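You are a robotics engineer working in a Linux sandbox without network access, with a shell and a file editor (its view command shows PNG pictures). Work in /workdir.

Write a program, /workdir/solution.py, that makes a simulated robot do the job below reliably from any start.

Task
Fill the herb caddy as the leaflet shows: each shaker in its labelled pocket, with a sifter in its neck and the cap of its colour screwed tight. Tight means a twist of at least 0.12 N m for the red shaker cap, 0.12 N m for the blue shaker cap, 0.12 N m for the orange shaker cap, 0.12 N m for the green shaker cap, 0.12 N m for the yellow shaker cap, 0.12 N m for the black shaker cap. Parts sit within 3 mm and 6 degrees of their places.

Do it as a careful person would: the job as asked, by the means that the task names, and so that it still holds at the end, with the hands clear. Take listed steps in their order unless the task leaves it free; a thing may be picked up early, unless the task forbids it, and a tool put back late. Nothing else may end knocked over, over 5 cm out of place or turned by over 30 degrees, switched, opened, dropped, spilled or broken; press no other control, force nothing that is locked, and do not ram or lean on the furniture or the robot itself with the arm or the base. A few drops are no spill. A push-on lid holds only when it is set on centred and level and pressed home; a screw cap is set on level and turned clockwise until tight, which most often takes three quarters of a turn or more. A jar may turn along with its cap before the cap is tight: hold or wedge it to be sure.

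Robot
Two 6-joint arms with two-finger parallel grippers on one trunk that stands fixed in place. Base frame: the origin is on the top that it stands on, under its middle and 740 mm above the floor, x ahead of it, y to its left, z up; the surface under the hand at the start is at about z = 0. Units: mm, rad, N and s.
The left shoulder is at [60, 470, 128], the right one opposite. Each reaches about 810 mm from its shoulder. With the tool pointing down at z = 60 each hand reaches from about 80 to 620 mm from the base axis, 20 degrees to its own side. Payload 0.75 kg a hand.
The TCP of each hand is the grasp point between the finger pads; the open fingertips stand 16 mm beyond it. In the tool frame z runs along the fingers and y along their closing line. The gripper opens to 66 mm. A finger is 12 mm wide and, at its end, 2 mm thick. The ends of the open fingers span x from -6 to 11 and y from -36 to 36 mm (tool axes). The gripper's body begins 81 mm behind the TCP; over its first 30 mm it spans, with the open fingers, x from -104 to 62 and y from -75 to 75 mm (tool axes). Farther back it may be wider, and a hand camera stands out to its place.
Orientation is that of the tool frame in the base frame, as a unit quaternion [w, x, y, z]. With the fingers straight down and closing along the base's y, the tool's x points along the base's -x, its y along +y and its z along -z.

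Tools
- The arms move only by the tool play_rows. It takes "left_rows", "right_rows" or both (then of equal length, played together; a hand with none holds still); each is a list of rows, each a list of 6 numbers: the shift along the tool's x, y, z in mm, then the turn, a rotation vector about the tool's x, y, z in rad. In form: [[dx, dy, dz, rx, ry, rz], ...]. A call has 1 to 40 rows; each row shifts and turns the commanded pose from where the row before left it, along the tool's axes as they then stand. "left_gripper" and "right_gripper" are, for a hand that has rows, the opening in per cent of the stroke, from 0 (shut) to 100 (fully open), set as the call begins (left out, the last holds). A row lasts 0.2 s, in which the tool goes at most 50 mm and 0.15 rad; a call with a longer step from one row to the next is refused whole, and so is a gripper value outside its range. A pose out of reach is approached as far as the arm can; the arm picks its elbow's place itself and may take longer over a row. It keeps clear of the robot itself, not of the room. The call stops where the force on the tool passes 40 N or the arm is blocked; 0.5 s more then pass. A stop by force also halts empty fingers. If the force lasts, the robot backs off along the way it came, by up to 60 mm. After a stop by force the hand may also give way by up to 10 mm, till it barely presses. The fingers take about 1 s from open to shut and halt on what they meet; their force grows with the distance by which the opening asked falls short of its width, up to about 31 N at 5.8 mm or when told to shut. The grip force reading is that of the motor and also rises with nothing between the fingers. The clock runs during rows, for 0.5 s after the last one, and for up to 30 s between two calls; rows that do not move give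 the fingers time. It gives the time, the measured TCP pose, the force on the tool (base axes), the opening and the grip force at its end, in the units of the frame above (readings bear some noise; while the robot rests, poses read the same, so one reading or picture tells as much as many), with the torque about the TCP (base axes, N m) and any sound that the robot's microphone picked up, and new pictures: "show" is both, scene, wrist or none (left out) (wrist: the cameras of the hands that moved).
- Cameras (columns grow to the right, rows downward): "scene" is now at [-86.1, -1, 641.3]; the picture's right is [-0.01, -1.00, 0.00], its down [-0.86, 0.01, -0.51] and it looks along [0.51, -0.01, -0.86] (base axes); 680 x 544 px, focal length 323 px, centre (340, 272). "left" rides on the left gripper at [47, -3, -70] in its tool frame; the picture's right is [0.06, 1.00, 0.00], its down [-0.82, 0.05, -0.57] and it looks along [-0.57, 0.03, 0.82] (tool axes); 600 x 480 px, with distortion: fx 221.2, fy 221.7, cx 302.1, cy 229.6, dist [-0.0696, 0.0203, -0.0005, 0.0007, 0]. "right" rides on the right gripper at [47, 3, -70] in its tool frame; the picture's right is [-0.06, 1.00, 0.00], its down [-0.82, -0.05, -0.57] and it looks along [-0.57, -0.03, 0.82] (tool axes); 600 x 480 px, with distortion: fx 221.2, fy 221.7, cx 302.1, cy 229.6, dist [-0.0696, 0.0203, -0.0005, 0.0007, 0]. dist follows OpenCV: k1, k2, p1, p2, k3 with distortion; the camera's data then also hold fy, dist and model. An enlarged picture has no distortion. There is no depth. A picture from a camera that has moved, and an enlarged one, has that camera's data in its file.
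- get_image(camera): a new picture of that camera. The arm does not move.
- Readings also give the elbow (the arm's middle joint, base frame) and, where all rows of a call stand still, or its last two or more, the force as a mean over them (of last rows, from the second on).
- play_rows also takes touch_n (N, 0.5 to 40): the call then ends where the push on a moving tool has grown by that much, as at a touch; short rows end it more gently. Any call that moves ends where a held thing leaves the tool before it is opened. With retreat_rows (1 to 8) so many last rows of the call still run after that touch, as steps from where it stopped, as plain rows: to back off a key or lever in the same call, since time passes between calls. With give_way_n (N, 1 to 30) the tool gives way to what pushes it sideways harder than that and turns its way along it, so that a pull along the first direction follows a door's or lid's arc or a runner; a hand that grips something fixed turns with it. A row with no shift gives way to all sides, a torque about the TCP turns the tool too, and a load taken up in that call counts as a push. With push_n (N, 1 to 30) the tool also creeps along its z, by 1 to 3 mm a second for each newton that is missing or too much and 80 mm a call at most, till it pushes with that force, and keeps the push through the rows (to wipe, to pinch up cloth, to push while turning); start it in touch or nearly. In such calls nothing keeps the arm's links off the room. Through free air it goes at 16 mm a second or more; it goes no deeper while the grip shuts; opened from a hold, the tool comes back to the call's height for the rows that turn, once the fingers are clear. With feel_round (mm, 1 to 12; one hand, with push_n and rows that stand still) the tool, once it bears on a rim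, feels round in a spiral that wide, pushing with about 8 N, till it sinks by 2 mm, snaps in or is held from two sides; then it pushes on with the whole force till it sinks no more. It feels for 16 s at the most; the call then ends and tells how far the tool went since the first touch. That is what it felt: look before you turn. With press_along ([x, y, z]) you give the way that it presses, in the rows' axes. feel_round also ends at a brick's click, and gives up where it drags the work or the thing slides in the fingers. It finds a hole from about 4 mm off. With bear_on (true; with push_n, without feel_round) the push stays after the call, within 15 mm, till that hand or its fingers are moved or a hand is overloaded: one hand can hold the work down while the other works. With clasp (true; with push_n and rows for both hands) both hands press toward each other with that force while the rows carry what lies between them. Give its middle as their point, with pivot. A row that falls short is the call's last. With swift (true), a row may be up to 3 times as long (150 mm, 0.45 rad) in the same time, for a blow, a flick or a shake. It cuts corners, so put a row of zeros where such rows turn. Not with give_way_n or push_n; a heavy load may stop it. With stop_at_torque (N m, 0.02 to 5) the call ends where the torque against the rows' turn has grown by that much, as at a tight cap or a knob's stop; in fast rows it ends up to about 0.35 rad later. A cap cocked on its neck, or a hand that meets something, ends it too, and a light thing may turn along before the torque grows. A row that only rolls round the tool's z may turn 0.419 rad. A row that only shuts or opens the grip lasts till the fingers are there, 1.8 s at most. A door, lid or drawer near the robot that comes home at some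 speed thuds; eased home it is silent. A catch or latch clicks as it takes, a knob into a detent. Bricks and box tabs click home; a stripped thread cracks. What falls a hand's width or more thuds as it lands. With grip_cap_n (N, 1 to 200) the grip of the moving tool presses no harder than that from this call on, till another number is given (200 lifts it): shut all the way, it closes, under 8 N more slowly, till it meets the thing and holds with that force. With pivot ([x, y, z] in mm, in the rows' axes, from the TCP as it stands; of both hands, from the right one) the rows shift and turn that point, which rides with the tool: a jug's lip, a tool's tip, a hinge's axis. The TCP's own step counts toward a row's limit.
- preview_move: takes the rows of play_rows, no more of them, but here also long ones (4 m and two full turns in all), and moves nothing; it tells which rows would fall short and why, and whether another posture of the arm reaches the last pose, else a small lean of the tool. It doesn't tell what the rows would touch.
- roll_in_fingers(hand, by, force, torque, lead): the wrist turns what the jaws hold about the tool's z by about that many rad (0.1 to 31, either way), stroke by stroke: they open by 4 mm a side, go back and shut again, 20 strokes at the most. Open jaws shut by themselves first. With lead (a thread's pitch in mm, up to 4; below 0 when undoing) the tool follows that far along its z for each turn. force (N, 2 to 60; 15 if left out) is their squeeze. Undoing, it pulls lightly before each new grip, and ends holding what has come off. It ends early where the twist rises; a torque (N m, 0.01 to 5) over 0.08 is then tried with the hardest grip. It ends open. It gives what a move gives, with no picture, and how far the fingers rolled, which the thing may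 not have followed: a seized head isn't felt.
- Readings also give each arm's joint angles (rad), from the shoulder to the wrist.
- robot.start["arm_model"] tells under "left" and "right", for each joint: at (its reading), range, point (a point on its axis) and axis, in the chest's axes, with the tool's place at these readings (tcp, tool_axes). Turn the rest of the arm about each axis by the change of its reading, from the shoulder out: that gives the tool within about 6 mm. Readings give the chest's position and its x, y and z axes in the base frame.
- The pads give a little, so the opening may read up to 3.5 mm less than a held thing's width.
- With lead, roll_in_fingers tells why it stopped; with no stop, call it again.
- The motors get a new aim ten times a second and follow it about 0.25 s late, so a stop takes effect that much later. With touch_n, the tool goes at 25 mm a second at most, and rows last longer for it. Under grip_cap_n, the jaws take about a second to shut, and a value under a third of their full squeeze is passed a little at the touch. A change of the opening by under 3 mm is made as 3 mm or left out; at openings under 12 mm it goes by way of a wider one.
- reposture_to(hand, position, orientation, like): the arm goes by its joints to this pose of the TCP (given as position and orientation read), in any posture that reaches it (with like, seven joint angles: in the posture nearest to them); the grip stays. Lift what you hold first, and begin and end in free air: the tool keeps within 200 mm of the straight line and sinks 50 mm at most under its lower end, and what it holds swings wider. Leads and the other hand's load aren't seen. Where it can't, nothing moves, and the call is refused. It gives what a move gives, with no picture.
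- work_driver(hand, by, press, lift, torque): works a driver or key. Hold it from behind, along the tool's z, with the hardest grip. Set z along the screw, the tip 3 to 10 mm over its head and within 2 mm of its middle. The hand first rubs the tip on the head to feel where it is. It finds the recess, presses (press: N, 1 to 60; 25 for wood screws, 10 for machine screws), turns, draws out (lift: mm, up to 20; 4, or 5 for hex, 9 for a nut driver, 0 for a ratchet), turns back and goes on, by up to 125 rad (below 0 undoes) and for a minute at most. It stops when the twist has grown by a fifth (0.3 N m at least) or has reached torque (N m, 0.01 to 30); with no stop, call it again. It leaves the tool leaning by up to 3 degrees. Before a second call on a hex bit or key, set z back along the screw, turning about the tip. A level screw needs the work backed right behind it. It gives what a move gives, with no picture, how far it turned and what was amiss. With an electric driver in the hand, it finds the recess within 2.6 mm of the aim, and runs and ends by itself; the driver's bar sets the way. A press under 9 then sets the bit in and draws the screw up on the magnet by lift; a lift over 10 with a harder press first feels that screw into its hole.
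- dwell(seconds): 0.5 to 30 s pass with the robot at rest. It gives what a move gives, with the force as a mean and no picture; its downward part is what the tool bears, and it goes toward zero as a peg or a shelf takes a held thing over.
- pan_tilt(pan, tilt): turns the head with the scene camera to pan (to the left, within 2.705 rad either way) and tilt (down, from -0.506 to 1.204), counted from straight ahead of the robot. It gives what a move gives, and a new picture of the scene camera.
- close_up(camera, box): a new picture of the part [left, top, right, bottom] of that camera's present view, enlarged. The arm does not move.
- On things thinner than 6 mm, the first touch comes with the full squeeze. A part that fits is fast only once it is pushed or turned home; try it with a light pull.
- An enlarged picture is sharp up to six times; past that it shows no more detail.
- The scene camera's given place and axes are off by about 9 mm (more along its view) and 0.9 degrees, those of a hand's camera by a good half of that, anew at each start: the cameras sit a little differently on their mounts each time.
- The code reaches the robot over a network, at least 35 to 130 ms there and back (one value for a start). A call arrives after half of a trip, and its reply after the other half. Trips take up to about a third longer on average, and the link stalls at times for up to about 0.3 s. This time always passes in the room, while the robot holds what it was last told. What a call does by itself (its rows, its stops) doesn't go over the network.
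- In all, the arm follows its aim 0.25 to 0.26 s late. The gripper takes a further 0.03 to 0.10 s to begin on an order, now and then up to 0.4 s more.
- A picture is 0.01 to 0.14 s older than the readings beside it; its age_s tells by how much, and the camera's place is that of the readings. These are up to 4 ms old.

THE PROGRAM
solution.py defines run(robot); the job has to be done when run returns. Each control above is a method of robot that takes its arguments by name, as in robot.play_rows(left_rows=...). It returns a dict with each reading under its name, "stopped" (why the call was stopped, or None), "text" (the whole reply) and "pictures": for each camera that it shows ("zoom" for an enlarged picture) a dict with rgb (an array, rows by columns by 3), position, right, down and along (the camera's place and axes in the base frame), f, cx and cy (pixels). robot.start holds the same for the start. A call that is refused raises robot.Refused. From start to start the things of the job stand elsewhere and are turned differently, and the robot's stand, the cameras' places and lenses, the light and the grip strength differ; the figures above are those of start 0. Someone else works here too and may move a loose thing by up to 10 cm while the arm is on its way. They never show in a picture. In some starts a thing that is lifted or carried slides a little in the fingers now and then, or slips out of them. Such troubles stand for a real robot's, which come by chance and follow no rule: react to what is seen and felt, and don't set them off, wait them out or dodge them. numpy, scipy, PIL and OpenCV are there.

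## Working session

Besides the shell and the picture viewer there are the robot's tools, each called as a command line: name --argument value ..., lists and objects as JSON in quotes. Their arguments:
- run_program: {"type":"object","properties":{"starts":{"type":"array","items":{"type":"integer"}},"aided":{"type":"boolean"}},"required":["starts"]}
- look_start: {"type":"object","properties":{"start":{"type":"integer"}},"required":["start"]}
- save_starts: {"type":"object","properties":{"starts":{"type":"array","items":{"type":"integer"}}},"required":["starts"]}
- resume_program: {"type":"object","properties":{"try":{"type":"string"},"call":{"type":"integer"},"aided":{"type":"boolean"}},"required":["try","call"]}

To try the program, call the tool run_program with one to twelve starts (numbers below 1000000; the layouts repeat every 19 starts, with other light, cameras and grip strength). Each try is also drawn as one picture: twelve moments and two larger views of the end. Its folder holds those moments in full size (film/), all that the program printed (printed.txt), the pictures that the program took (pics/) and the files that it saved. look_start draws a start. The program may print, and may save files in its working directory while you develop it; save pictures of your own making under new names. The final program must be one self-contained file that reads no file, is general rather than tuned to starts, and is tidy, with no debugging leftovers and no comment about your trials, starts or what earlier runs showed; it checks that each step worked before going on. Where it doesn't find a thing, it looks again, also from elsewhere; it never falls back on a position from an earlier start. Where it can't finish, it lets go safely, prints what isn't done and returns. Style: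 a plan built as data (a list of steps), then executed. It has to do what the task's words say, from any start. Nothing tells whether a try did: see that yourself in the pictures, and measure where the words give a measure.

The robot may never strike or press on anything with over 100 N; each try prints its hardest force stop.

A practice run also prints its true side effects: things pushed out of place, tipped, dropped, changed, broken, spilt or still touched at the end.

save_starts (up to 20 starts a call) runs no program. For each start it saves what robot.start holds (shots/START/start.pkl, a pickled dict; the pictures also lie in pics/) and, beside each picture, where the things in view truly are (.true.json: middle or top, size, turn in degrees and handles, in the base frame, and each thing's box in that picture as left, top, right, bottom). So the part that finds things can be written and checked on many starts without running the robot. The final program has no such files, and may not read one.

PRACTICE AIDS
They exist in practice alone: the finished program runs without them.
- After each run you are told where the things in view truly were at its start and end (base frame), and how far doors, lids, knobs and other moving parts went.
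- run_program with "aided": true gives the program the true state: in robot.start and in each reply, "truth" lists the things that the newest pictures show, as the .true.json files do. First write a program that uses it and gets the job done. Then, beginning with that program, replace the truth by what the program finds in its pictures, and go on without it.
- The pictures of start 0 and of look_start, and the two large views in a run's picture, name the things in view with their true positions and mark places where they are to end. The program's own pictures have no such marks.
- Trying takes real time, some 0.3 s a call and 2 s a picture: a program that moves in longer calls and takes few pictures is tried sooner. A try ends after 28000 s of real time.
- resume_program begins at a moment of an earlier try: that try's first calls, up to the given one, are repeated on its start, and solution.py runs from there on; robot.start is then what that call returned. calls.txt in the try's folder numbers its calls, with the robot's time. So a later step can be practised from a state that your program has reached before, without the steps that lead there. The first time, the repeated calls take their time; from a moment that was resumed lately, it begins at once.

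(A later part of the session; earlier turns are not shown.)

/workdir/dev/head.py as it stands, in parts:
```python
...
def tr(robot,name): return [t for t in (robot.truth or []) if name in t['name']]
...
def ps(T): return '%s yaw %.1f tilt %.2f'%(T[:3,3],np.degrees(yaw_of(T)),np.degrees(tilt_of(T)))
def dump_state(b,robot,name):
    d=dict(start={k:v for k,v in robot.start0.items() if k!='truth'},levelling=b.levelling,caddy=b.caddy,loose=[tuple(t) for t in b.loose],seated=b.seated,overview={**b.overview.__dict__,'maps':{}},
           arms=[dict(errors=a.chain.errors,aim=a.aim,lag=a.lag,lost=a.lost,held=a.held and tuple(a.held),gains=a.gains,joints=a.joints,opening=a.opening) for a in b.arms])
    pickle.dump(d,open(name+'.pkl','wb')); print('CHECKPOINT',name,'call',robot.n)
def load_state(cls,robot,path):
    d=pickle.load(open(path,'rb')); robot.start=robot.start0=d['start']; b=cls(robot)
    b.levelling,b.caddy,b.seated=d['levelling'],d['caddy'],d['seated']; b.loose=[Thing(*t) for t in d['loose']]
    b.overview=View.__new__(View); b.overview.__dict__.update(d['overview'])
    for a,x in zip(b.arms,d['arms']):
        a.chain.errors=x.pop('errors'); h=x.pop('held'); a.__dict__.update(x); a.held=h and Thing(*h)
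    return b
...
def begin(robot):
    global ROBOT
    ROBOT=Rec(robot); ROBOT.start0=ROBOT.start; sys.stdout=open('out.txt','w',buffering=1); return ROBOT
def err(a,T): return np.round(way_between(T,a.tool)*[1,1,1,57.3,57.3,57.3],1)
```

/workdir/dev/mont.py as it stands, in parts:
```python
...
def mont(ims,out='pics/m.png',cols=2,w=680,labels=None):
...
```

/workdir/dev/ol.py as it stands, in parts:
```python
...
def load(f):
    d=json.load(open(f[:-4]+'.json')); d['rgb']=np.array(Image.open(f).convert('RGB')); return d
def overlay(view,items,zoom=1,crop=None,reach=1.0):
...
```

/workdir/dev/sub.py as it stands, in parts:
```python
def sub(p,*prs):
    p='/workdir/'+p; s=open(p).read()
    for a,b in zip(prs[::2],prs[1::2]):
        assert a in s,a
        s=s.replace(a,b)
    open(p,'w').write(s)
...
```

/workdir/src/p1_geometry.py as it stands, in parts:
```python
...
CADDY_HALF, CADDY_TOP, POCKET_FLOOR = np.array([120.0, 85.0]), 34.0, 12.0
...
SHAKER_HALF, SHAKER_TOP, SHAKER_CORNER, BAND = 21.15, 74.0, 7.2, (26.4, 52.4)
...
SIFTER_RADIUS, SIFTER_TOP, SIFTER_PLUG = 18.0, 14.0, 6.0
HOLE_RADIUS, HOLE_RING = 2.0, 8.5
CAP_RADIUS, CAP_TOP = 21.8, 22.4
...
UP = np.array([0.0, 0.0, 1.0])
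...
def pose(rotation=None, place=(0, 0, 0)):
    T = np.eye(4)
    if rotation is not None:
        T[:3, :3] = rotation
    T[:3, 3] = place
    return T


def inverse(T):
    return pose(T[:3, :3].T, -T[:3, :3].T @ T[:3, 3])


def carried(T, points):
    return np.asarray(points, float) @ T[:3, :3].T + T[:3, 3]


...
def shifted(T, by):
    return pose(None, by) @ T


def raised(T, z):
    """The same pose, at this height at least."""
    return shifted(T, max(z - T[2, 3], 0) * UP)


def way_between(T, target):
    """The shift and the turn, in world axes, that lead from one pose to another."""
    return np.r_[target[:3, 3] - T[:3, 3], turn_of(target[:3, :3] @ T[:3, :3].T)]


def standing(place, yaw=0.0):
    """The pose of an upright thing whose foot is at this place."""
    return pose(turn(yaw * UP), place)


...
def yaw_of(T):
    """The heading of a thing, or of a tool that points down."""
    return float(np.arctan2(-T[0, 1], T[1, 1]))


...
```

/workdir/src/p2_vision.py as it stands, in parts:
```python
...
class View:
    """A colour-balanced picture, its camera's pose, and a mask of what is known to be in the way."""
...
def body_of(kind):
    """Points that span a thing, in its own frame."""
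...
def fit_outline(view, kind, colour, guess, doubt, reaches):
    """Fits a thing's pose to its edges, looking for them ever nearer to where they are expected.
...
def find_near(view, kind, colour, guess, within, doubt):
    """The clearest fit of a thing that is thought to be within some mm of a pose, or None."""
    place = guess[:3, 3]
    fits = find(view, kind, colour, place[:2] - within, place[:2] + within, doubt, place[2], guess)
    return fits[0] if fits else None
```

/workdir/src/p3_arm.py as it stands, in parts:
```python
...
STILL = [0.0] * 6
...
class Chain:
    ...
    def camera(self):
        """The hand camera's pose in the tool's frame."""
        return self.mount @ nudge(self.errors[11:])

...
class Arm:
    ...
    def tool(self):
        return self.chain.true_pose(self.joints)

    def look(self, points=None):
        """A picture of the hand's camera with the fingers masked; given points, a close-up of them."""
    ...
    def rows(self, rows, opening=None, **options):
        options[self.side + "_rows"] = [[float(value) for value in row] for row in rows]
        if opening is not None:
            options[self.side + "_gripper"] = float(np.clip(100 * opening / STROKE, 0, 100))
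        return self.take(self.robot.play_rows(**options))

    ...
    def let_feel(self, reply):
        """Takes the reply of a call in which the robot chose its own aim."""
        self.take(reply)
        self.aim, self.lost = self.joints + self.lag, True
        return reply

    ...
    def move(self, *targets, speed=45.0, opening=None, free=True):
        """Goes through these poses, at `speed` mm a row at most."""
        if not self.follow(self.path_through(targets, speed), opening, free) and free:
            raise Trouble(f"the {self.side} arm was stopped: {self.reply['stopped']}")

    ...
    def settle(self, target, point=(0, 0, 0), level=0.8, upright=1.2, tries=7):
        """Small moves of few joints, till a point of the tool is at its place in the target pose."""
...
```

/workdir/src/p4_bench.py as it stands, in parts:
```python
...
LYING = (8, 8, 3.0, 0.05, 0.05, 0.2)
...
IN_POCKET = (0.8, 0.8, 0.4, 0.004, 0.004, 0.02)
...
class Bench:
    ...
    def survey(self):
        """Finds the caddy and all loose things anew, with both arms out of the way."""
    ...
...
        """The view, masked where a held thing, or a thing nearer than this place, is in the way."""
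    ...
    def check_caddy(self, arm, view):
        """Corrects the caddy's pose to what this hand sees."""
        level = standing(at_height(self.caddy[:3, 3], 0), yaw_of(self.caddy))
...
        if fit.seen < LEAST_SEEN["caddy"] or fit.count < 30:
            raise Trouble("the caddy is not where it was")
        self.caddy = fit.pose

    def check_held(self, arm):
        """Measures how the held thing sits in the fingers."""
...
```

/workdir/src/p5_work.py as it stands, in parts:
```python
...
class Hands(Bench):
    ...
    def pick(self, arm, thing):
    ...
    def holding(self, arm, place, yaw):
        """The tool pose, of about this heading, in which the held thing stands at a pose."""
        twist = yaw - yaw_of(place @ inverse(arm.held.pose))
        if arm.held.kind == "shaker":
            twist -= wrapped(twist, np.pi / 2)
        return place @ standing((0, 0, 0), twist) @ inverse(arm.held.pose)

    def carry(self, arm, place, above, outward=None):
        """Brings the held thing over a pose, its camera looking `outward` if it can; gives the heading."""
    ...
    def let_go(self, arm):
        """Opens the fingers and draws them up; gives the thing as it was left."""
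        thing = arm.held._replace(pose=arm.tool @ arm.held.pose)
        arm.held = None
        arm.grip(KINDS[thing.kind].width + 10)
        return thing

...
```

```bash
cd /workdir; cat src/p4_bench.py; cat src/p5_work.py
```

```text
# ------------------------------------------------------------------ what stands where

Thing = namedtuple("Thing", "kind colour pose")
Post = namedtuple("Post", "place radius top")

ZONES = [((60, -250), (560, 250)), ((60, 90), (560, 530)), ((60, -530), (560, -90))]
PARKING, SAFE_HEIGHT, WORK_RADIUS = np.array([300.0, 400.0, 220.0]), 125.0, 556.0
# The views that calibrate an arm: distance, roll, lean outward and sideways.
CALIBRATION_VIEWS = [(190, 0, (0, 0)), (230, -0.9, (0, 0.25)), (200, -1.8, (0, 0)), (240, -2.6, (0.2, -0.2)),
                     (180, -0.3, (-0.2, -0.25)), (240, 0.8, (0.35, 0)), (190, 1.6, (0, 0.15)), (230, 2.6, (0, 0))]
# How far a pose may be from what is expected: a shift and a turn.
UNCALIBRATED = (30, 30, 15, 0.1, 0.1, 0.2)
FROM_AFAR = (8, 8, 2.5, 0.006, 0.006, 0.2)
STANDING = (8, 8, 1.0, 0.004, 0.004, 0.2)
LYING = (8, 8, 3.0, 0.05, 0.05, 0.2)
NEAR_BY = (3, 3, 0.7, 0.002, 0.002, 0.02)
IN_POCKET = (0.8, 0.8, 0.4, 0.004, 0.004, 0.02)
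IN_HAND = (3, 3, 3, 0.02, 0.02, 0.1)


class Bench:
    """The arms, and what is known of the things on the table."""

    def __init__(self, robot):
        self.robot = robot
        self.arms = [Arm(robot, side) for side in ("right", "left")]
        self.levelling = None
        self.overview = None
        self.caddy = None
        self.loose = []
        self.seated = {}

    # -- looking from the head

    def park(self, arm):
        place = PARKING * [1, np.sign(arm.chain.shoulder[1]), 1]
        if apart(arm.tool[:3, 3], place) > 40:
            arm.travel(pointing_down(place, bearing(place - arm.chain.shoulder)), 170)

    def use(self, arm):
        """Gets the other arm out of this one's way."""
        for other in self.arms:
            if other is not arm:
                self.park(other)
        return arm

    def scene(self, zone=None):
        """A picture of the scene camera, or a close-up of a zone of the table."""
        if zone is None:
            picture = self.robot.get_image(camera="scene")["pictures"]["scene"]
        else:
            box = self.overview.box_round(at_height(grid(*zip(*zone)), 20))
            picture = self.robot.close_up(camera="scene", box=box)["pictures"]["zoom"]
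        gains = balance_of(picture["rgb"])
        levelling = np.eye(4) if self.levelling is None else self.levelling
        return View(picture, levelling @ camera_pose(picture), np.ones(3) if gains is None else gains)

    def survey(self):
        """Finds the caddy and all loose things anew, with both arms out of the way."""
        for arm in self.arms:
            self.park(arm)
        self.overview = self.scene()
        views = [self.scene(ZONES[0])]
        self.sight_caddy(views[0])
        views += [self.scene(zone) for zone in ZONES[1:]]
        wanted = [("sifter", None)] + [(kind, colour) for kind in ("shaker", "cap") for colour in POCKETS
                                       if (kind, colour) not in self.seated]
        self.loose = []
        for kind, colour in wanted:
            fits = [fit for view, zone in zip(views, ZONES) for fit in find(view, kind, colour, *zone, FROM_AFAR)]
            for fit in sorted(fits, key=lambda fit: -fit.seen * np.sqrt(fit.count)):
                self.note(Thing(kind, colour, fit.pose))

    def note(self, thing):
        """Adds a thing to the loose ones, unless it is known already or is one in the caddy."""
        place = thing.pose[:3, 3]
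        known = any(apart(place, other.pose[:3, 3]) < 25 or thing.colour and thing[:2] == other[:2]
                    for other in self.loose)
        if not known and self.caddy_gap(place) > 0:
            self.loose.append(thing)

    def sight_caddy(self, view):
        """Finds the caddy; the first time, its level top sets the scene camera straight."""
        first = self.levelling is None
        fits = find(view, "caddy", None, *ZONES[0], (30, 30, 12, 0.02, 0.02, 0.2) if first else STANDING, 0.0)
        if not fits:
            raise Trouble("the caddy is not to be seen")
        seen = fits[0].pose
        if first:
            eye = view.camera[:3, 3]
            rotation = turn(yaw_of(seen) * UP) @ seen[:3, :3].T
            levelling = pose(rotation, eye - rotation @ eye)
            self.levelling = shifted(levelling, -(levelling @ seen)[2, 3] * UP)
            seen = self.levelling @ seen
            for each in (view, self.overview):
                each.camera = self.levelling @ each.camera
        self.caddy = standing(at_height(seen[:3, 3], 0), yaw_of(seen))

    # -- looking from the hand

    def calibrate(self, arm):
        """Learns the errors of an arm's readings from the caddy's labels, seen from several sides."""
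        sightings, chain = [], self.use(arm).chain
        for view in CALIBRATION_VIEWS:
            arm.travel(chain.looking_at(self.caddy[:3, 3] + CADDY_TOP * UP, *view), SAFE_HEIGHT)
            view = arm.look()
            fit = find_near(view, "caddy", None, self.caddy, 50, UNCALIBRATED)
            if fit is not None:
                sightings.append((arm.joints, inverse(view.camera) @ fit.pose, fit.firmness))
            if fit is None or chain.fit_errors(sightings, self.caddy) > 6:
                chain.errors = np.zeros_like(chain.errors)
                raise Trouble(f"the {arm.side} hand does not see the caddy where it was")

    def towards(self, arm, view, place):
        """The view, masked where a held thing, or a thing nearer than this place, is in the way."""
        eye = view.camera[:3, 3]
        things = [thing for thing in self.loose + self.things_in_caddy() if place is None
                  or apart(thing.pose[:3, 3], place) > 25 and apart(thing.pose[:3, 3], eye) < apart(place, eye)]
        if arm.held:
            things.append(arm.held._replace(pose=arm.tool @ arm.held.pose))
        return view.without(carried(thing.pose, body_of(thing.kind)) for thing in things)

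    def check_caddy(self, arm, view):
        """Corrects the caddy's pose to what this hand sees."""
        level = standing(at_height(self.caddy[:3, 3], 0), yaw_of(self.caddy))
        fit = fit_outline(self.towards(arm, view, None), "caddy", None, level, NEAR_BY, (4, 3, 2, 1.2, 0.8))
        if fit.seen < LEAST_SEEN["caddy"] or fit.count < 30:
            raise Trouble("the caddy is not where it was")
        self.caddy = fit.pose

    def check_held(self, arm):
        """Measures how the held thing sits in the fingers."""
        kind, colour, seat = arm.held
        view = arm.look(carried(arm.tool @ seat, 1.25 * body_of(kind)))
        fit = find_near(view, kind, colour, arm.tool @ seat, 8, IN_HAND)
        if fit is None:
            raise Trouble(f"the {kind} is not seen in the fingers")
        arm.held = Thing(kind, colour, inverse(arm.tool) @ fit.pose)

    # -- room

    def things_in_caddy(self):
        return [Thing(kind, colour, self.caddy @ seat) for (kind, colour), seat in self.seated.items()]

    def pocket(self, colour):
        return self.caddy @ standing((*POCKETS[colour], POCKET_FLOOR))

    def caddy_gap(self, points, caddy=None):
        """How far points are from the caddy, seen from above; below zero within it."""
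        beyond = np.abs(carried(inverse(self.caddy if caddy is None else caddy), points)[..., :2]) - CADDY_HALF
        return np.linalg.norm(np.maximum(beyond, 0), axis=-1) + np.minimum(beyond.max(-1), 0)

    def posts(self):
        """Upright cylinders round all that stands on the table, the robot's mast and feet included."""
        posts = [Post((0, 0), 35, 700), Post((0, 0), 62, 20)]
        for arm in self.arms:
            posts += [Post(arm.chain.shoulder, 80, 180), Post(arm.chain.shoulder, 112, 22)]
        for kind, _, T in self.loose + self.things_in_caddy():
            posts.append(Post(T[:3, 3], KINDS[kind].width / 2 + 3 * (kind == "shaker"), T[2, 3] + KINDS[kind].top))
        return posts

    def clearance(self, points, but=None):
        """The least gap between these points and all things except the ones at one place."""
        gaps = [np.maximum(self.caddy_gap(points), points[:, 2] - CADDY_TOP)]
        for post in self.posts():
            if but is None or apart(post.place, but) > 15:
                gaps.append(np.maximum(np.hypot(*(points[:, :2] - post.place[:2]).T) - post.radius,
                                       points[:, 2] - post.top))
        return float(np.min(gaps))

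    def bare(self, points):
        """Whether the last survey showed bare table at each of these points."""
        return self.overview.share("wood", at_height(points, 0)) > 0.4
# ------------------------------------------------------------------ handling

# How a thing is taken: the TCP's height over its foot, its axis along the tool's x, and the open gap.
Grasp = namedtuple("Grasp", "height ahead opening")
GRASPS = {"shaker": Grasp(58.0, 3.0, 60.0), "sifter": Grasp(23.5, 3.0, 47.0), "cap": Grasp(21.0, 1.0, 56.0)}


def grasp_of(thing, yaw):
    """The tool pose, of this heading, that takes a thing."""
    grasp, own = GRASPS[thing.kind], yaw - yaw_of(thing.pose)
    return thing.pose @ pointing_down(grasp.ahead * heading(own) + grasp.height * UP, own)


def yaws_for(kind, yaw):
    """The headings from which a thing of this kind and heading can be held."""
    return yaw + np.arange(0, 2 * np.pi - 0.01, np.pi / 2 if kind == "shaker" else np.pi / 12)


def unevenness(view, thing, yaw):
    """How strong the edges are where the fingertips would come down: a tray's rim shows so."""
    across, along = heading(yaw + np.pi / 2), heading(yaw)
    spots = grid([*range(-32, -21, 2), *range(22, 33, 2)], range(-12, 9, 2))
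    points = thing.pose[:3, 3] + 9 * UP + spots[..., :1] * across + spots[..., 1:] * along
    grey = np.log(view.sample(view.pixels(points)).mean(-1) + 10)
    change = [np.abs(np.diff(part, axis=axis))[np.delete(seen, 0, axis) & np.delete(seen, -1, axis)]
              for part, seen in zip(np.split(grey, 2), np.split(view.shows(points), 2)) for axis in (0, 1)]
    return float(np.mean(np.append(ramp(np.concatenate(change), 0.06, 0.2), 0.1)))


class Hands(Bench):
    """Takes things up and puts them down."""

    def reaches(self, arm, place):
        return apart(place, arm.chain.shoulder + arm.chain.errors[8:11]) <= WORK_RADIUS

    def merit(self, arm, tool, opening, place):
        """How good a tool pose is to work in: clear of things, and easy on the wrist."""
        roll = abs(arm.chain.roll_for(place, yaw_of(tool)))
        points = carried(tool, hand(opening))
        ahead = max(points[:, 0].max() - 500, 0)
        return min(self.clearance(points, but=place), 12) - roll - 100 * (roll > FULL_ROLL) - 0.1 * ahead

    def best_yaw(self, arm, thing, view=None):
        def merit(yaw):
            rough = unevenness(view, thing, yaw) if view and thing.kind != "shaker" else 0
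            return self.merit(arm, grasp_of(thing, yaw), GRASPS[thing.kind].opening, thing.pose[:3, 3]) - 60 * rough

        return max(yaws_for(thing.kind, yaw_of(thing.pose)), key=merit)

    def see_again(self, arm, view, thing, within):
        """Finds a loose thing in a hand's picture, at about its known place, and notes where it is."""
        view = self.towards(arm, view, thing.pose[:3, 3])
        fit = find_near(view, *thing, within, LYING if thing.kind == "sifter" else STANDING)
        if fit is None:
            raise Trouble(f"the {thing.kind} is not where it was")
        self.forget(thing)
        self.loose.append(thing._replace(pose=fit.pose))
        return self.loose[-1]

    def forget(self, thing):
        self.loose = [other for other in self.loose if other is not thing]

    def pick(self, arm, thing):
        kind, opening = thing.kind, GRASPS[thing.kind].opening
        yaw = self.best_yaw(self.use(arm), thing)
        arm.travel(raised(grasp_of(thing, yaw), SAFE_HEIGHT), SAFE_HEIGHT, opening)
        view = arm.look()
        thing = self.see_again(arm, view, thing, 20)
        yaw = self.best_yaw(arm, thing, view)
        over = TIP + KINDS[kind].top + 8 - GRASPS[kind].height
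        arm.travel(shifted(grasp_of(thing, yaw), over * UP), SAFE_HEIGHT)
        thing = self.see_again(arm, arm.look(carried(thing.pose, 1.4 * body_of(kind))), thing, 8)
        if kind == "shaker":
            yaw += wrapped(yaw_of(thing.pose) - yaw, np.pi / 2)
        grasp = grasp_of(thing, yaw)
        arm.move(grasp, speed=12)
        arm.settle(grasp, level=1.5, upright=0.8 if kind == "sifter" else 1.5)
        seat = inverse(arm.tool) @ thing.pose
        seat[1, 3] = 0
        arm.grip(0)
        if abs(arm.opening + 1.5 - KINDS[kind].width) > 4:
            arm.grip(opening)
            raise Trouble(f"the fingers did not close on the {kind}")
        self.forget(thing)
        arm.held = thing._replace(pose=seat)
        arm.move(shifted(arm.tool, 15 * UP), speed=12)

    def holding(self, arm, place, yaw):
        """The tool pose, of about this heading, in which the held thing stands at a pose."""
        twist = yaw - yaw_of(place @ inverse(arm.held.pose))
        if arm.held.kind == "shaker":
            twist -= wrapped(twist, np.pi / 2)
        return place @ standing((0, 0, 0), twist) @ inverse(arm.held.pose)

    def carry(self, arm, place, above, outward=None):
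        """Brings the held thing over a pose, its camera looking `outward` if it can; gives the heading."""
        def merit(yaw):
            facing_out = 0 if outward is None else 3 * np.cos(yaw - bearing(outward))
            return self.merit(arm, self.holding(arm, place, yaw), arm.opening + 10, place[:3, 3]) + facing_out

        yaw = max(yaws_for(arm.held.kind, yaw_of(place)), key=merit)
        height = SAFE_HEIGHT - TIP + max(arm.held.pose[2, 3], TIP)
        arm.travel(shifted(self.holding(arm, place, yaw), above * UP), height)
        return yaw

    def let_go(self, arm):
        """Opens the fingers and draws them up; gives the thing as it was left."""
        thing = arm.held._replace(pose=arm.tool @ arm.held.pose)
        arm.held = None
        arm.grip(KINDS[thing.kind].width + 10)
        return thing

    def set_down(self, arm, place):
        place = standing(at_height(place, 0), yaw_of(arm.tool))
        yaw = self.carry(arm, place, 15)
        self.check_held(arm)
        tool = self.holding(arm, place, yaw)
        arm.move(shifted(tool, 3 * UP), speed=8)
        arm.move(shifted(tool, -2.5 * UP), speed=4, free=False)
        thing = self.let_go(arm)
        self.loose.append(thing._replace(pose=standing(at_height(thing.pose[:3, 3], 0), yaw_of(thing.pose))))
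        arm.move(raised(arm.tool, SAFE_HEIGHT), speed=25)
        return self.loose[-1]
```

```bash
cd /workdir; cat dev/head.py dev/build.sh dev/sub.py dev/e4.py dev/e5.py dev/ol.py dev/mont.py
```

```text
# ---- dev only
import sys, pickle, time as _time
np.set_printoptions(precision=2, suppress=True, linewidth=200)
class Rec:
    def __init__(s, robot):
        s._r=robot; s.start=robot.start; s.Refused=robot.Refused; s.n=0; s.truth=robot.start.get('truth'); s.t=0; s.pics=[]
    def __getattr__(s,name):
        f=getattr(s._r,name)
        def g(**k):
            r=f(**k); s.n+=1
            if r.get('truth'): s.truth=r['truth']
            s.t=r.get('time',s.t)
            return r
        return g
def tr(robot,name): return [t for t in (robot.truth or []) if name in t['name']]
def deg(a): return np.round(np.degrees(a),2)
def ps(T): return '%s yaw %.1f tilt %.2f'%(T[:3,3],np.degrees(yaw_of(T)),np.degrees(tilt_of(T)))
def dump_state(b,robot,name):
    d=dict(start={k:v for k,v in robot.start0.items() if k!='truth'},levelling=b.levelling,caddy=b.caddy,loose=[tuple(t) for t in b.loose],seated=b.seated,overview={**b.overview.__dict__,'maps':{}},
           arms=[dict(errors=a.chain.errors,aim=a.aim,lag=a.lag,lost=a.lost,held=a.held and tuple(a.held),gains=a.gains,joints=a.joints,opening=a.opening) for a in b.arms])
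    pickle.dump(d,open(name+'.pkl','wb')); print('CHECKPOINT',name,'call',robot.n)
def load_state(cls,robot,path):
    d=pickle.load(open(path,'rb')); robot.start=robot.start0=d['start']; b=cls(robot)
    b.levelling,b.caddy,b.seated=d['levelling'],d['caddy'],d['seated']; b.loose=[Thing(*t) for t in d['loose']]
    b.overview=View.__new__(View); b.overview.__dict__.update(d['overview'])
    for a,x in zip(b.arms,d['arms']):
        a.chain.errors=x.pop('errors'); h=x.pop('held'); a.__dict__.update(x); a.held=h and Thing(*h)
    return b
_fit_log=[]
def _wrap_find():
    global find_near
    inner=find_near
    def find_near(view,kind,colour,guess,within,doubt):
        f=inner(view,kind,colour,guess,within,doubt)
        print('      see',kind,colour,'none' if f is None else '%s s%.2f n%d'%(np.round(way_between(guess,f.pose)*[1,1,1,57.3,57.3,57.3],1),f.seen,f.count),'#%d'%ROBOT.n)
        pickle.dump(dict(kind=kind,colour=colour,guess=guess,within=within,doubt=doubt,fit=f and tuple(f),view={**view.__dict__,'maps':{},'image':view.image.astype('f2'),'clear':view.clear.astype('u1')}),open('fit_%04d_%s.pkl'%(ROBOT.n,kind),'wb'))
        return f
_wrap_find()
def begin(robot):
    global ROBOT
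    ROBOT=Rec(robot); ROBOT.start0=ROBOT.start; sys.stdout=open('out.txt','w',buffering=1); return ROBOT
def err(a,T): return np.round(way_between(T,a.tool)*[1,1,1,57.3,57.3,57.3],1)
#!/bin/bash
cd /workdir
python3 - "$@" <<'P'
import sys,glob
parts=[open(f).read().strip('\n') for f in sorted(glob.glob('src/p*.py'))]
if len(sys.argv)>1: parts+=[open('dev/head.py').read()]+[open(f).read() for f in sys.argv[1:]]
open('solution.py','w').write('\n\n\n'.join(parts)+'\n')
P
python3 -m py_compile solution.py && wc -l solution.py
def sub(p,*prs):
    p='/workdir/'+p; s=open(p).read()
    for a,b in zip(prs[::2],prs[1::2]):
        assert a in s,a
        s=s.replace(a,b)
    open(p,'w').write(s)
def between(p,a,b,new):
    p='/workdir/'+p; s=open(p).read(); i=s.index(a); j=s.index(b,i) if b else len(s)
    open(p,'w').write(s[:i]+new+s[j:])
def run(robot):
    robot=begin(robot); t0=_time.time(); b=Hands(robot); b.survey()
    for t in b.loose: print(t.kind,t.colour,ps(t.pose))
    a=b.arms[0]; b.calibrate(a); print('cal',robot.t,_time.time()-t0)
    for c in ('red','black','orange'):
        th=[t for t in b.loose if t[:2]==('shaker',c)][0]
        b.pick(a,th); print('picked',a.opening,ps(a.held.pose),robot.n)
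        yaw=b.carry(a,b.pocket(c),CADDY_TOP-POCKET_FLOOR+12,b.pocket(c)[:3,3]-b.caddy[:3,3])
        old=b.caddy; b.check_caddy(a,a.look()); print('caddy',way_between(old,b.caddy)); b.check_held(a); print('held',ps(a.held.pose))
        T=b.holding(a,b.pocket(c),yaw); H=shifted(T,(CADDY_TOP-POCKET_FLOOR+3)*UP)
        a.move(H,speed=8); print('hover',err(a,H)); print(a.settle(H,a.held.pose[:3,3]),err(a,H))
        for dz in (20,8,-2,-6):
            a.move(shifted(T,dz*UP),speed=6,free=False); print('down',dz,err(a,T),a.reply['right_wrist_force'],a.reply['stopped'])
        b.check_held(a); print('held',ps(a.held.pose),'in caddy',ps(inverse(b.caddy)@a.tool@a.held.pose))
        th=b.let_go(a); b.seated['shaker',c]=inverse(b.caddy)@th.pose
        a.move(raised(a.tool,SAFE_HEIGHT),speed=25); v=a.look(); b.check_caddy(a,v)
        f=find_near(b.towards(a,v,th.pose[:3,3],CADDY_TOP+1),'shaker',c,th.pose,3,(2,2,2,.004,.004,.05)); print('seated',f and ps(inverse(b.caddy)@f.pose),tr(robot,'shaker'))
    dump_state(b,robot,'jars'); print('real',_time.time()-t0)
def run(robot):
    robot=begin(robot); t0=_time.time(); b=load_state(Hands,robot,'/workdir/runs/012_start3/jars.pkl'); a=b.arms[0]
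    for k in b.seated: b.seated[k]=standing((*b.seated[k][:2,3],POCKET_FLOOR),yaw_of(b.seated[k]))
    S=sorted([t for t in b.loose if t.kind=='sifter'],key=lambda t:t.pose[1,3])
    for c,th,offs in zip(('red','black','orange'),S,([(0,0)],[(3,0),(0,2),(-1.3,0),(0,0)],[(2.5,2)])):
        b.pick(a,th); print('picked',a.opening,ps(a.held.pose),robot.n)
        jar=b.caddy@b.seated['shaker',c]; neck=jar@standing((0,0,SHAKER_TOP))
        yaw=b.carry(a,neck,22,jar[:3,3]-b.caddy[:3,3])
        v=a.look(); old=b.caddy; b.check_caddy(a,v); print('caddy',way_between(old,b.caddy)); b.check_held(a); print('held',ps(a.held.pose))
        jar=b.caddy@b.seated['shaker',c]; v=a.look(carried(jar,1.2*body_of('shaker')))
        f=find_near(b.towards(a,v,jar[:3,3]),'shaker',c,jar,2,IN_POCKET); jar=f.pose if f else jar
        neck=standing(carried(jar,(0,0,SHAKER_TOP)))
        for off in offs:
            T=shifted(b.holding(a,neck,yaw),(*off,0)); H=shifted(T,3*UP)
            a.move(H,speed=8); print(off,'hover',a.settle(H,a.held.pose[:3,3],level=.6),err(a,H))
            if c=='orange':
                r=a.let_feel(a.rows([STILL]*3,push_n=20,feel_round=4)); print(r['text'][:900]); print(err(a,T)); break
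            for dz in (-3,-7,-11,-16,-22,-30):
                a.move(shifted(T,dz*UP),speed=4,free=False); print('  down',dz,err(a,T),a.reply['right_wrist_force'],a.reply['stopped'],a.reply.get('sound'))
                if off!=(0,0) and dz<=-11: break
            if off!=(0,0): a.move(shifted(T,6*UP),speed=6,free=False); print('  up',err(a,T),a.reply['stopped']); b.check_held(a)
        b.check_held(a); print('held',ps(a.held.pose),'in jar',ps(inverse(jar)@a.tool@a.held.pose))
        th=b.let_go(a); b.seated['sifter',c]=inverse(b.caddy)@th.pose
        a.move(raised(a.tool,SAFE_HEIGHT+5),speed=25,free=False); v=a.look(carried(th.pose,1.6*body_of('sifter')))
        f=find_near(v,*th,3,LYING); print('seated',f and ps(inverse(jar)@f.pose),[(t['centre'],t['tilt']) for t in tr(robot,'sifter')])
    dump_state(b,robot,'sifters'); print('real',_time.time()-t0)
import sys,glob,json,pickle,time; sys.path.insert(0,'/workdir/dev')
from PIL import Image
from mont import mont
import os
for f in sorted(glob.glob('/workdir/src/p*.py')): exec(compile(open(f).read(),f,'exec'))
np.set_printoptions(precision=2, suppress=True, linewidth=170)
def load(f):
    d=json.load(open(f[:-4]+'.json')); d['rgb']=np.array(Image.open(f).convert('RGB')); return d
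def overlay(view,items,zoom=1,crop=None,reach=1.0):
    im=np.clip(view.image*(0.6+0.4*view.clear[...,None]),0,255).astype('u1')
    o=np.zeros(2)
    if crop is not None:
        pts=np.vstack([view.pixels(carried(T,body_of(k))) for k,c,T in items]); m=(pts.min(0)+pts.max(0))/2; h=max(np.ptp(pts[:,0])/2,np.ptp(pts[:,1])/1.6)*crop
        o=m-[h,h*.8]; zoom=340/h
        im=cv2.warpAffine(im,np.array([[zoom,0,-o[0]*zoom],[0,zoom,-o[1]*zoom]]),(680,544),flags=cv2.INTER_CUBIC)
    for k,c,T in items:
        for e in KINDS[k].outline(carried(inverse(T),view.camera[:3,3]),c):
            if not len(e.points): continue
            tg,n,found,vis,sc=trace(view,T,e,reach); here=view.pixels(carried(T,e.points))
            for a,b,f,v in zip(here,tg,found,vis):
                good=f and np.linalg.norm(a-b)<max(.9,.45*sc[0])
                cv2.circle(im,tuple(np.round((a-o)*zoom).astype(int).tolist()),2 if crop else 1,(0,255,255) if good else (255,0,255) if v else (90,90,255),-1)
    return im
def views(f):
    L=pickle.load(open(f,'rb'))
    for d in L:
        v=View.__new__(View); v.__dict__.update(d['view']); v.image=v.image.astype('f4'); v.clear=v.clear.astype('f4'); d['view']=v
    return L
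import sys, numpy as np
from PIL import Image, ImageDraw
def mont(ims,out='pics/m.png',cols=2,w=680,labels=None):
    T=[]
    for i,im in enumerate(ims):
        if isinstance(im,str): im=Image.open(im).convert('RGB')
        elif isinstance(im,np.ndarray): im=Image.fromarray(np.clip(im,0,255).astype('u1'))
        im=im.resize((w,int(w*.8)),Image.LANCZOS)
        if labels: ImageDraw.Draw(im).text((4,4),str(labels[i]),fill=(255,0,255))
        T.append(np.array(im))
    while len(T)%cols: T.append(T[0]*0)
    Image.fromarray(np.vstack([np.hstack(T[i:i+cols]) for i in range(0,len(T),cols)])).save(out)
if __name__=='__main__':
    mont(sys.argv[3:],cols=int(sys.argv[1]),w=int(sys.argv[2]),labels=[f.split('/')[-1] for f in sys.argv[3:]])
```

```bash
cd /workdir; ls runs; ls runs/013*; ls runs/012*| head -40; cat runs/013*/out.txt | tail -50; python3 -c "
import json
d=json.load(open('shots/3/pics/000_scene.true.json'))
for t in (d if isinstance(d,list) else d.get('things',d)): print(t)
" | cut -c1-300
```

```text
002_start2
003_start2
004_start0
004_start1
004_start9
005_start1
006_start4
007_start4
009_start0
009_start2
009_start3
010_start0
011_start1
012_start3
013_start3
calls.txt
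film
film.png
fit_0002_sifter.pkl
fit_0004_sifter.pkl
fit_0010_sifter.pkl
fit_0011_shaker.pkl
fit_0021_sifter.pkl
fit_0024_sifter.pkl
fit_0026_sifter.pkl
fit_0028_sifter.pkl
out.txt
pics
printed.txt
solution.py
calls.txt
film
film.png
fit_0012_caddy.pkl
fit_0014_caddy.pkl
fit_0016_caddy.pkl
fit_0018_caddy.pkl
fit_0020_caddy.pkl
fit_0022_caddy.pkl
fit_0024_caddy.pkl
fit_0026_caddy.pkl
fit_0028_shaker.pkl
fit_0030_shaker.pkl
fit_0036_shaker.pkl
fit_0043_shaker.pkl
fit_0046_shaker.pkl
fit_0048_shaker.pkl
fit_0050_shaker.pkl
fit_0056_shaker.pkl
fit_0066_shaker.pkl
fit_0069_shaker.pkl
fit_0071_shaker.pkl
fit_0073_shaker.pkl
fit_0079_shaker.pkl
fit_0090_shaker.pkl
fit_0093_shaker.pkl
jars.pkl
out.txt
pics
printed.txt
solution.py
      see sifter None [-2.1 -1.9 -2.8 -1.   0.5 -0.1] s1.00 n70 #2
      see sifter None [ 0.1  0.4 -0.2  0.5 -1.3  0.4] s1.00 n70 #4
picked 33.6 [ 3.77  0.   23.6 ] yaw -30.5 tilt 0.35 7
caddy [-0.36 -0.68 -0.32 -0.    0.    0.  ]
      see sifter None [-1.  -1.1 -2.1  0.2 -0.8  2.7] s0.99 n69 #10
held [ 2.62 -0.84 25.7 ] yaw -33.1 tilt 0.71
      see shaker red [-0.   0.1  0.2  0.   0.  -0.4] s0.76 n68 #11
(0, 0) hover True [ 0.2  0.5 -0.3 -0.2 -0.3  0.2]
  down -3 [-0.2  0.3 -4.1 -0.   0.   0.2] [-0.1, 0.4, 3.0] None None
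  down -7 [ 0.3  0.5 -7.2  0.1 -0.   0.2] [1.1, 1.2, 8.2] None None
  down -11 [ 0.7  1.3 -7.5  0.2 -0.2  0.2] [-0.1, 0.3, 13.8] None None
  down -16 [ 0.8  1.8 -7.7  0.7 -0.4  0.2] [-0.7, -0.8, 17.6] None None
  down -22 [ 1.3  3.1 -7.9  1.4 -1.   0.1] [-1.7, -2.2, 25.8] None None
  down -30 [ 1.4  3.8 -9.3  1.9 -1.5  0.2] [-5.7, -6.1, 31.1] None None
      see sifter None [-0.5 -0.5  1.3 -0.6  0.8  1.9] s1.00 n70 #21
held [ 2.07 -1.28 24.4 ] yaw -35.1 tilt 0.76 in jar [-2.68  1.05 66.37] yaw 50.6 tilt 1.41
      see sifter None [-1.  -2.1  0.7 -0.5  0.7 -8.8] s1.00 n70 #24
seated [-0.34  0.9  67.08] yaw 41.9 tilt 0.68 [([310.0, 302.0, 11.0], 0), ([310.0, 230.0, 11.0], 0), ([309.0, 158.0, 11.0], 0), ([310.0, -280.0, 11.0], 0), ([308.0, -352.0, 11.0], 0), ([341.0, -130.0, 87.0], 0)]
      see sifter None [-3.8  0.7  0.2  0.4  0.4  0. ] s1.00 n70 #26
      see sifter None none #28
{'name': 'bamboo herb caddy', 'centre': [358.0, -83.0, 17.0], 'size': [240.0, 170.0, 34.0], 'yaw': 158.0, 'tilt': 0, 'foot_top_z': [0.0, 34.0], 'box': [323, 169, 424, 274]}
{'name': 'garlic shaker', 'centre': [456.0, 301.0, 41.0], 'size': [42.0, 42.0, 74.0], 'yaw': -95.0, 'tilt': 0, 'foot_top_z': [4.0, 78.0], 'box': [200, 166, 228, 200]}
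{'name': 'white sifter', 'centre': [310.0, 302.0, 11.0], 'size': [36.0, 36.0, 14.0], 'yaw': -90.0, 'tilt': 0, 'foot_top_z': [4.0, 18.0], 'box': [199, 233, 216, 248]}
{'name': 'oregano shaker', 'centre': [456.0, 229.0, 41.0], 'size': [42.0, 42.0, 74.0], 'yaw': -86.0, 'tilt': 0, 'foot_top_z': [4.0, 78.0], 'box': [232, 166, 256, 200]}
{'name': 'white sifter', 'centre': [310.0, 230.0, 11.0], 'size': [36.0, 36.0, 14.0], 'yaw': -90.0, 'tilt': 0, 'foot_top_z': [4.0, 18.0], 'box': [231, 233, 248, 248]}
{'name': 'salt shaker', 'centre': [455.0, 157.0, 41.0], 'size': [42.0, 42.0, 74.0], 'yaw': -82.0, 'tilt': 0, 'foot_top_z': [4.0, 78.0], 'box': [263, 166, 285, 197]}
{'name': 'white sifter', 'centre': [309.0, 158.0, 11.0], 'size': [36.0, 36.0, 14.0], 'yaw': -90.0, 'tilt': 0, 'foot_top_z': [4.0, 18.0], 'box': [263, 232, 279, 247]}
{'name': 'chilli shaker', 'centre': [456.0, -284.0, 41.0], 'size': [42.0, 42.0, 74.0], 'yaw': -97.0, 'tilt': 0, 'foot_top_z': [4.0, 78.0], 'box': [443, 160, 469, 194]}
{'name': 'white sifter', 'centre': [310.0, -280.0, 11.0], 'size': [36.0, 36.0, 14.0], 'yaw': -92.0, 'tilt': 0, 'foot_top_z': [4.0, 18.0], 'box': [454, 227, 471, 242]}
{'name': 'pepper shaker', 'centre': [454.0, -356.0, 41.0], 'size': [42.0, 42.0, 74.0], 'yaw': -88.0, 'tilt': 0, 'foot_top_z': [4.0, 78.0], 'box': [472, 161, 500, 194]}
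{'name': 'white sifter', 'centre': [308.0, -352.0, 11.0], 'size': [36.0, 36.0, 14.0], 'yaw': -92.0, 'tilt': 0, 'foot_top_z': [4.0, 18.0], 'box': [486, 227, 503, 242]}
{'name': 'seasoning shaker', 'centre': [452.0, -428.0, 41.0], 'size': [42.0, 42.0, 74.0], 'yaw': -84.0, 'tilt': 0, 'foot_top_z': [4.0, 78.0], 'box': [501, 160, 532, 194]}
{'name': 'white sifter', 'centre': [210.0, -376.0, 7.0], 'size': [36.0, 36.0, 14.0], 'yaw': -145.0, 'tilt': 0, 'foot_top_z': [0.0, 14.0], 'box': [507, 265, 526, 282]}
{'name': 'red shaker cap', 'centre': [383.0, 302.0, 15.0], 'size': [44.0, 44.0, 22.0], 'yaw': -90.0, 'tilt': 0, 'foot_top_z': [4.0, 27.0], 'box': [202, 204, 224, 225]}
{'name': 'blue shaker cap', 'centre': [383.0, 230.0, 15.0], 'size': [44.0, 44.0, 22.0], 'yaw': -90.0, 'tilt': 0, 'foot_top_z': [4.0, 27.0], 'box': [233, 204, 254, 224]}
{'name': 'orange shaker cap', 'centre': [382.0, 158.0, 15.0], 'size': [44.0, 44.0, 22.0], 'yaw': -90.0, 'tilt': 0, 'foot_top_z': [4.0, 27.0], 'box': [263, 203, 283, 223]}
```

View /workdir/start0/pics/000_scene.png

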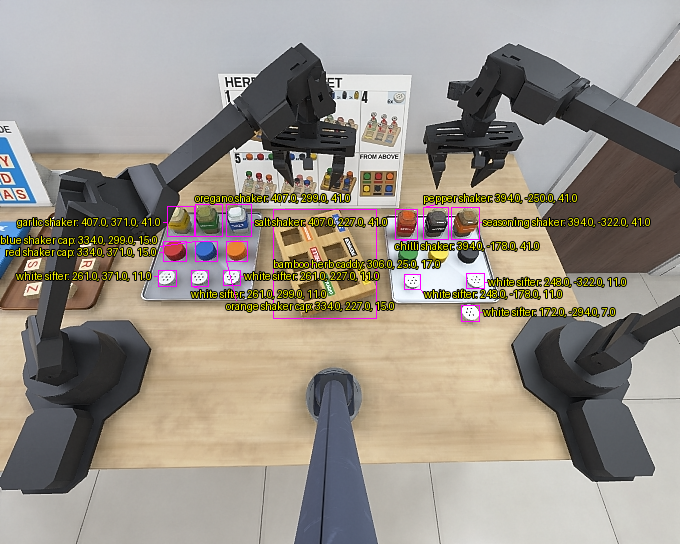

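```bash
cd /workdir; cat > dev/t9.py <<'E'
from ol import *
def one(f):
    d=pickle.load(open(f,'rb')); v=View.__new__(View); v.__dict__.update(d['view']); v.image=v.image.astype('f4'); v.clear=v.clear.astype('f4'); d['view']=v; return d
if __name__=='__main__':
  ims=[]
  for f in sorted(glob.glob('/workdir/runs/013_start3/fit_*sifter.pkl')):
    d=one(f)
    if not d['fit']: continue
    v=d['view']; T=d['fit'][0]
    dist=np.linalg.norm(carried(T,(0,0,14))-v.camera[:3,3])
    g=fit_outline(v,'sifter',None,T,(8,8,30,.05,.05,.2),(1,.8,.8))
    print(f[-20:],T[:3,3],'free',g.pose[:3,3],'dist',dist,'cam z',v.camera[2,3])
    im=overlay(v,[('sifter',None,T)],crop=1.2)
    ims.append(im)
  mont(ims[:6],cols=3,w=500)
E
cd dev; python3 t9.py 2>&1 | tail; ls ../pics/m.png pics/m.png 2>&1
```

```text
Traceback (most recent call last):
  File "/workdir/dev/t9.py", line 15, in <module>
    mont(ims[:6],cols=3,w=500)
    ~~~~^^^^^^^^^^^^^^^^^^^^^^
  File "/workdir/dev/mont.py", line 12, in mont
    Image.fromarray(np.vstack([np.hstack(T[i:i+cols]) for i in range(0,len(T),cols)])).save(out)
    ~~~~~~~~~~~~~~~~~~~~~~~~~~~~~~~~~~~~~~~~~~~~~~~~~~~~~~~~~~~~~~~~~~~~~~~~~~~~~~~~~~~~~~~^^^^^
FileNotFoundError: [Errno 2] No such file or directory: 'pics/m.png'
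ls: cannot access 'pics/m.png': No such file or directory
../pics/m.png
```

```bash
cd /workdir; python3 dev/t9.py
```

```text
/fit_0002_sifter.pkl [ 202.49 -385.87   -1.01] free [ 202.69 -385.8    -1.97] dist 196.2654816389737 cam z 204.3936270309918
/fit_0004_sifter.pkl [ 202.64 -385.45   -1.21] free [ 202.44 -385.33   -0.67] dist 109.21616138612535 cam z 113.6622772950517
/fit_0010_sifter.pkl [ 333.98 -140.9   101.04] free [ 334.14 -140.61  101.29] dist 98.22540667441261 cam z 202.3906995803961
/fit_0021_sifter.pkl [ 339.07 -136.91   78.18] free [ 338.81 -137.44   77.76] dist 97.23659907362428 cam z 179.91508741887924
/fit_0024_sifter.pkl [ 338.06 -139.02   78.88] free [ 337.88 -138.86   79.37] dist 121.5998561711881 cam z 208.81583735029528
/fit_0026_sifter.pkl [ 301.52 -361.6     1.98] free [ 301.45 -361.56    2.05] dist 180.00840120880852 cam z 189.35037417028613
```

View /workdir/pics/m.png

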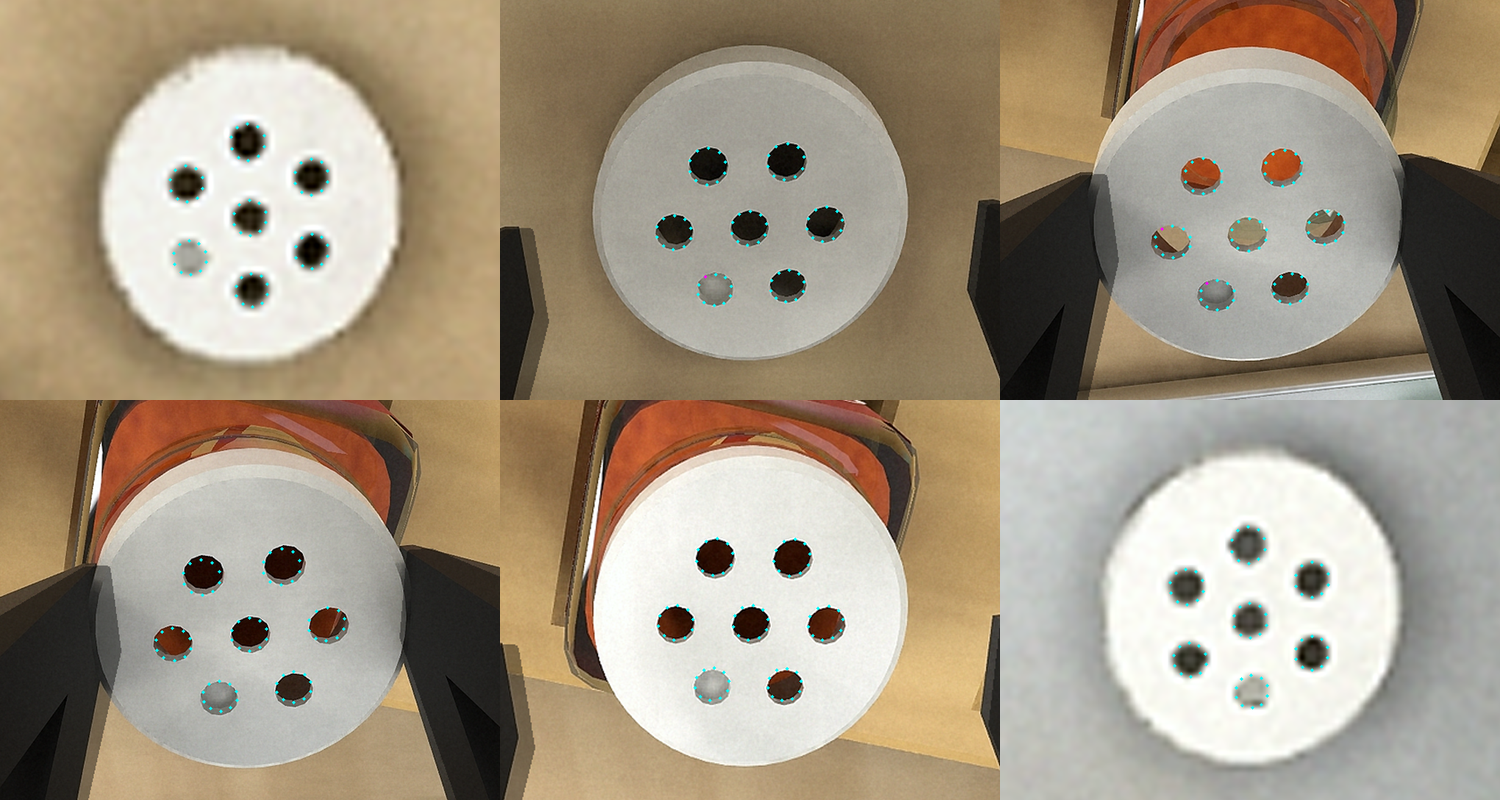

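```bash
cd /workdir; python3 - <<'E'
import sys; sys.path.insert(0,'dev')
from sub import *
sub('src/p1_geometry.py','HOLE_RADIUS, HOLE_RING = 2.0, 8.5','HOLE_RADIUS, HOLE_RING = 2.0, 8.43')
E
cat > dev/e5.py <<'E'
def run(robot):
    robot=begin(robot); t0=_time.time(); b=load_state(Hands,robot,'/workdir/runs/012_start3/jars.pkl'); a=b.arms[0]
    for k in b.seated: b.seated[k]=standing((*b.seated[k][:2,3],POCKET_FLOOR),yaw_of(b.seated[k]))
    for c,offs in zip(('red','black','orange'),([(4,0),(0,3),(-2,0),(0,-1.3),(0,0)],[(-3,0),(2,0),(0,2),(0,0)],[(2.5,2)])):
        for _ in range(3):
            try:
                b.pick(a,sorted([t for t in b.loose if t.kind=='sifter'],key=lambda t:t.pose[1,3])[0]); break
            except Trouble as e:
                print('TROUBLE',e); b.survey()
        print('picked',a.opening,ps(a.held.pose),robot.n)
        jar=b.caddy@b.seated['shaker',c]; neck=jar@standing((0,0,SHAKER_TOP))
        yaw=b.carry(a,neck,22,jar[:3,3]-b.caddy[:3,3])
        v=a.look(); old=b.caddy; b.check_caddy(a,v); print('caddy',way_between(old,b.caddy)); b.check_held(a); print('held',ps(a.held.pose))
        jar=b.caddy@b.seated['shaker',c]; v=a.look(carried(jar,1.2*body_of('shaker')))
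        f=find_near(b.towards(a,v,jar[:3,3]),'shaker',c,jar,2,IN_POCKET); jar=f.pose if f else jar
        neck=standing(carried(jar,(0,0,SHAKER_TOP)))
        for off in offs:
            T=shifted(b.holding(a,neck,yaw),(*off,0)); H=shifted(T,3*UP)
            a.move(H,speed=8); print(off,'hover',a.settle(H,a.held.pose[:3,3],level=.6),err(a,H))
            if c=='orange':
                r=a.let_feel(a.rows([STILL]*3,push_n=12,feel_round=4)); print(r['text'][:900]); print(err(a,T)); break
            for dz in (-4,-8,-12):
                a.move(shifted(T,dz*UP),speed=4,free=False); print('  down',dz,err(a,T),a.reply['right_wrist_force'],a.reply['stopped'],a.reply.get('sound'))
            if off!=(0,0): a.move(shifted(T,6*UP),speed=6,free=False); print('  up',err(a,T),a.reply['stopped'],a.reply['right_wrist_force']); b.check_held(a)
        b.check_held(a); print('held',ps(a.held.pose),'in jar',ps(inverse(jar)@a.tool@a.held.pose))
        th=b.let_go(a); b.seated['sifter',c]=inverse(b.caddy)@th.pose
        a.move(raised(a.tool,SAFE_HEIGHT+5),speed=25,free=False); v=a.look(carried(th.pose,1.6*body_of('sifter')))
        f=find_near(v,*th,3,LYING); print('seated',f and ps(inverse(jar)@f.pose),[(t['centre'],t['tilt']) for t in tr(robot,'sifter') if t['centre'][2]>50])
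    dump_state(b,robot,'sifters'); print('real',_time.time()-t0)
E
dev/build.sh dev/e5.py
```

```text
1234 solution.py
```

resume_program --try "012_start3" --call 93 --aided true

```text
start 3: the program ran to its end; ended at 304 s after 142 calls; force stops 0; side effects: none; picture: runs/014_start3/film.png
truly, at the start (base frame, mm): bamboo herb caddy middle [358.0, -83.0, 17.0], turned 158.0 degrees; garlic shaker middle [456.0, 301.0, 41.0], turned -95.0 degrees; white sifter middle [310.0, 302.0, 11.0], turned -90.0 degrees; oregano shaker middle [456.0, 229.0, 41.0], turned -86.0 degrees; white sifter middle [310.0, 230.0, 11.0], turned -90.0 degrees; salt shaker middle [455.0, 157.0, 41.0], turned -82.0 degrees; white sifter middle [309.0, 158.0, 11.0], turned -90.0 degrees; chilli shaker middle [456.0, -284.0, 41.0], turned -97.0 degrees; white sifter middle [310.0, -280.0, 11.0], turned -92.0 degrees; pepper shaker middle [454.0, -356.0, 41.0], turned -88.0 degrees; white sifter middle [308.0, -352.0, 11.0], turned -92.0 degrees; seasoning shaker middle [452.0, -428.0, 41.0], turned -84.0 degrees; white sifter middle [210.0, -376.0, 7.0], turned -145.0 degrees; red shaker cap middle [383.0, 302.0, 15.0], turned -90.0 degrees; blue shaker cap middle [383.0, 230.0, 15.0], turned -90.0 degrees; orange shaker cap middle [382.0, 158.0, 15.0], turned -90.0 degrees
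truly, at the end (base frame, mm): bamboo herb caddy middle [359.0, -83.0, 17.0], turned 158.0 degrees; garlic shaker middle [456.0, 301.0, 41.0], turned -95.0 degrees; white sifter middle [310.0, 302.0, 11.0], turned -90.0 degrees; oregano shaker middle [456.0, 229.0, 41.0], turned -86.0 degrees; white sifter middle [310.0, 230.0, 11.0], turned -90.0 degrees; salt shaker middle [455.0, 157.0, 41.0], turned -82.0 degrees; white sifter middle [309.0, 158.0, 11.0], turned -90.0 degrees; chilli shaker middle [341.0, -129.0, 49.0], turned 158.0 degrees; white sifter middle [269.0, -101.0, 87.0], turned 60.0 degrees; pepper shaker middle [370.0, -52.0, 49.0], turned -111.0 degrees; white sifter middle [370.0, -52.0, 87.0], turned -50.0 degrees; seasoning shaker middle [269.0, -100.0, 49.0], turned -21.0 degrees; white sifter middle [341.0, -131.0, 90.0], turned 117.0 degrees; red shaker cap middle [383.0, 302.0, 15.0], turned -90.0 degrees; blue shaker cap middle [383.0, 230.0, 15.0], turned -90.0 degrees; orange shaker cap middle [382.0, 158.0, 15.0], turned -90.0 degrees
```

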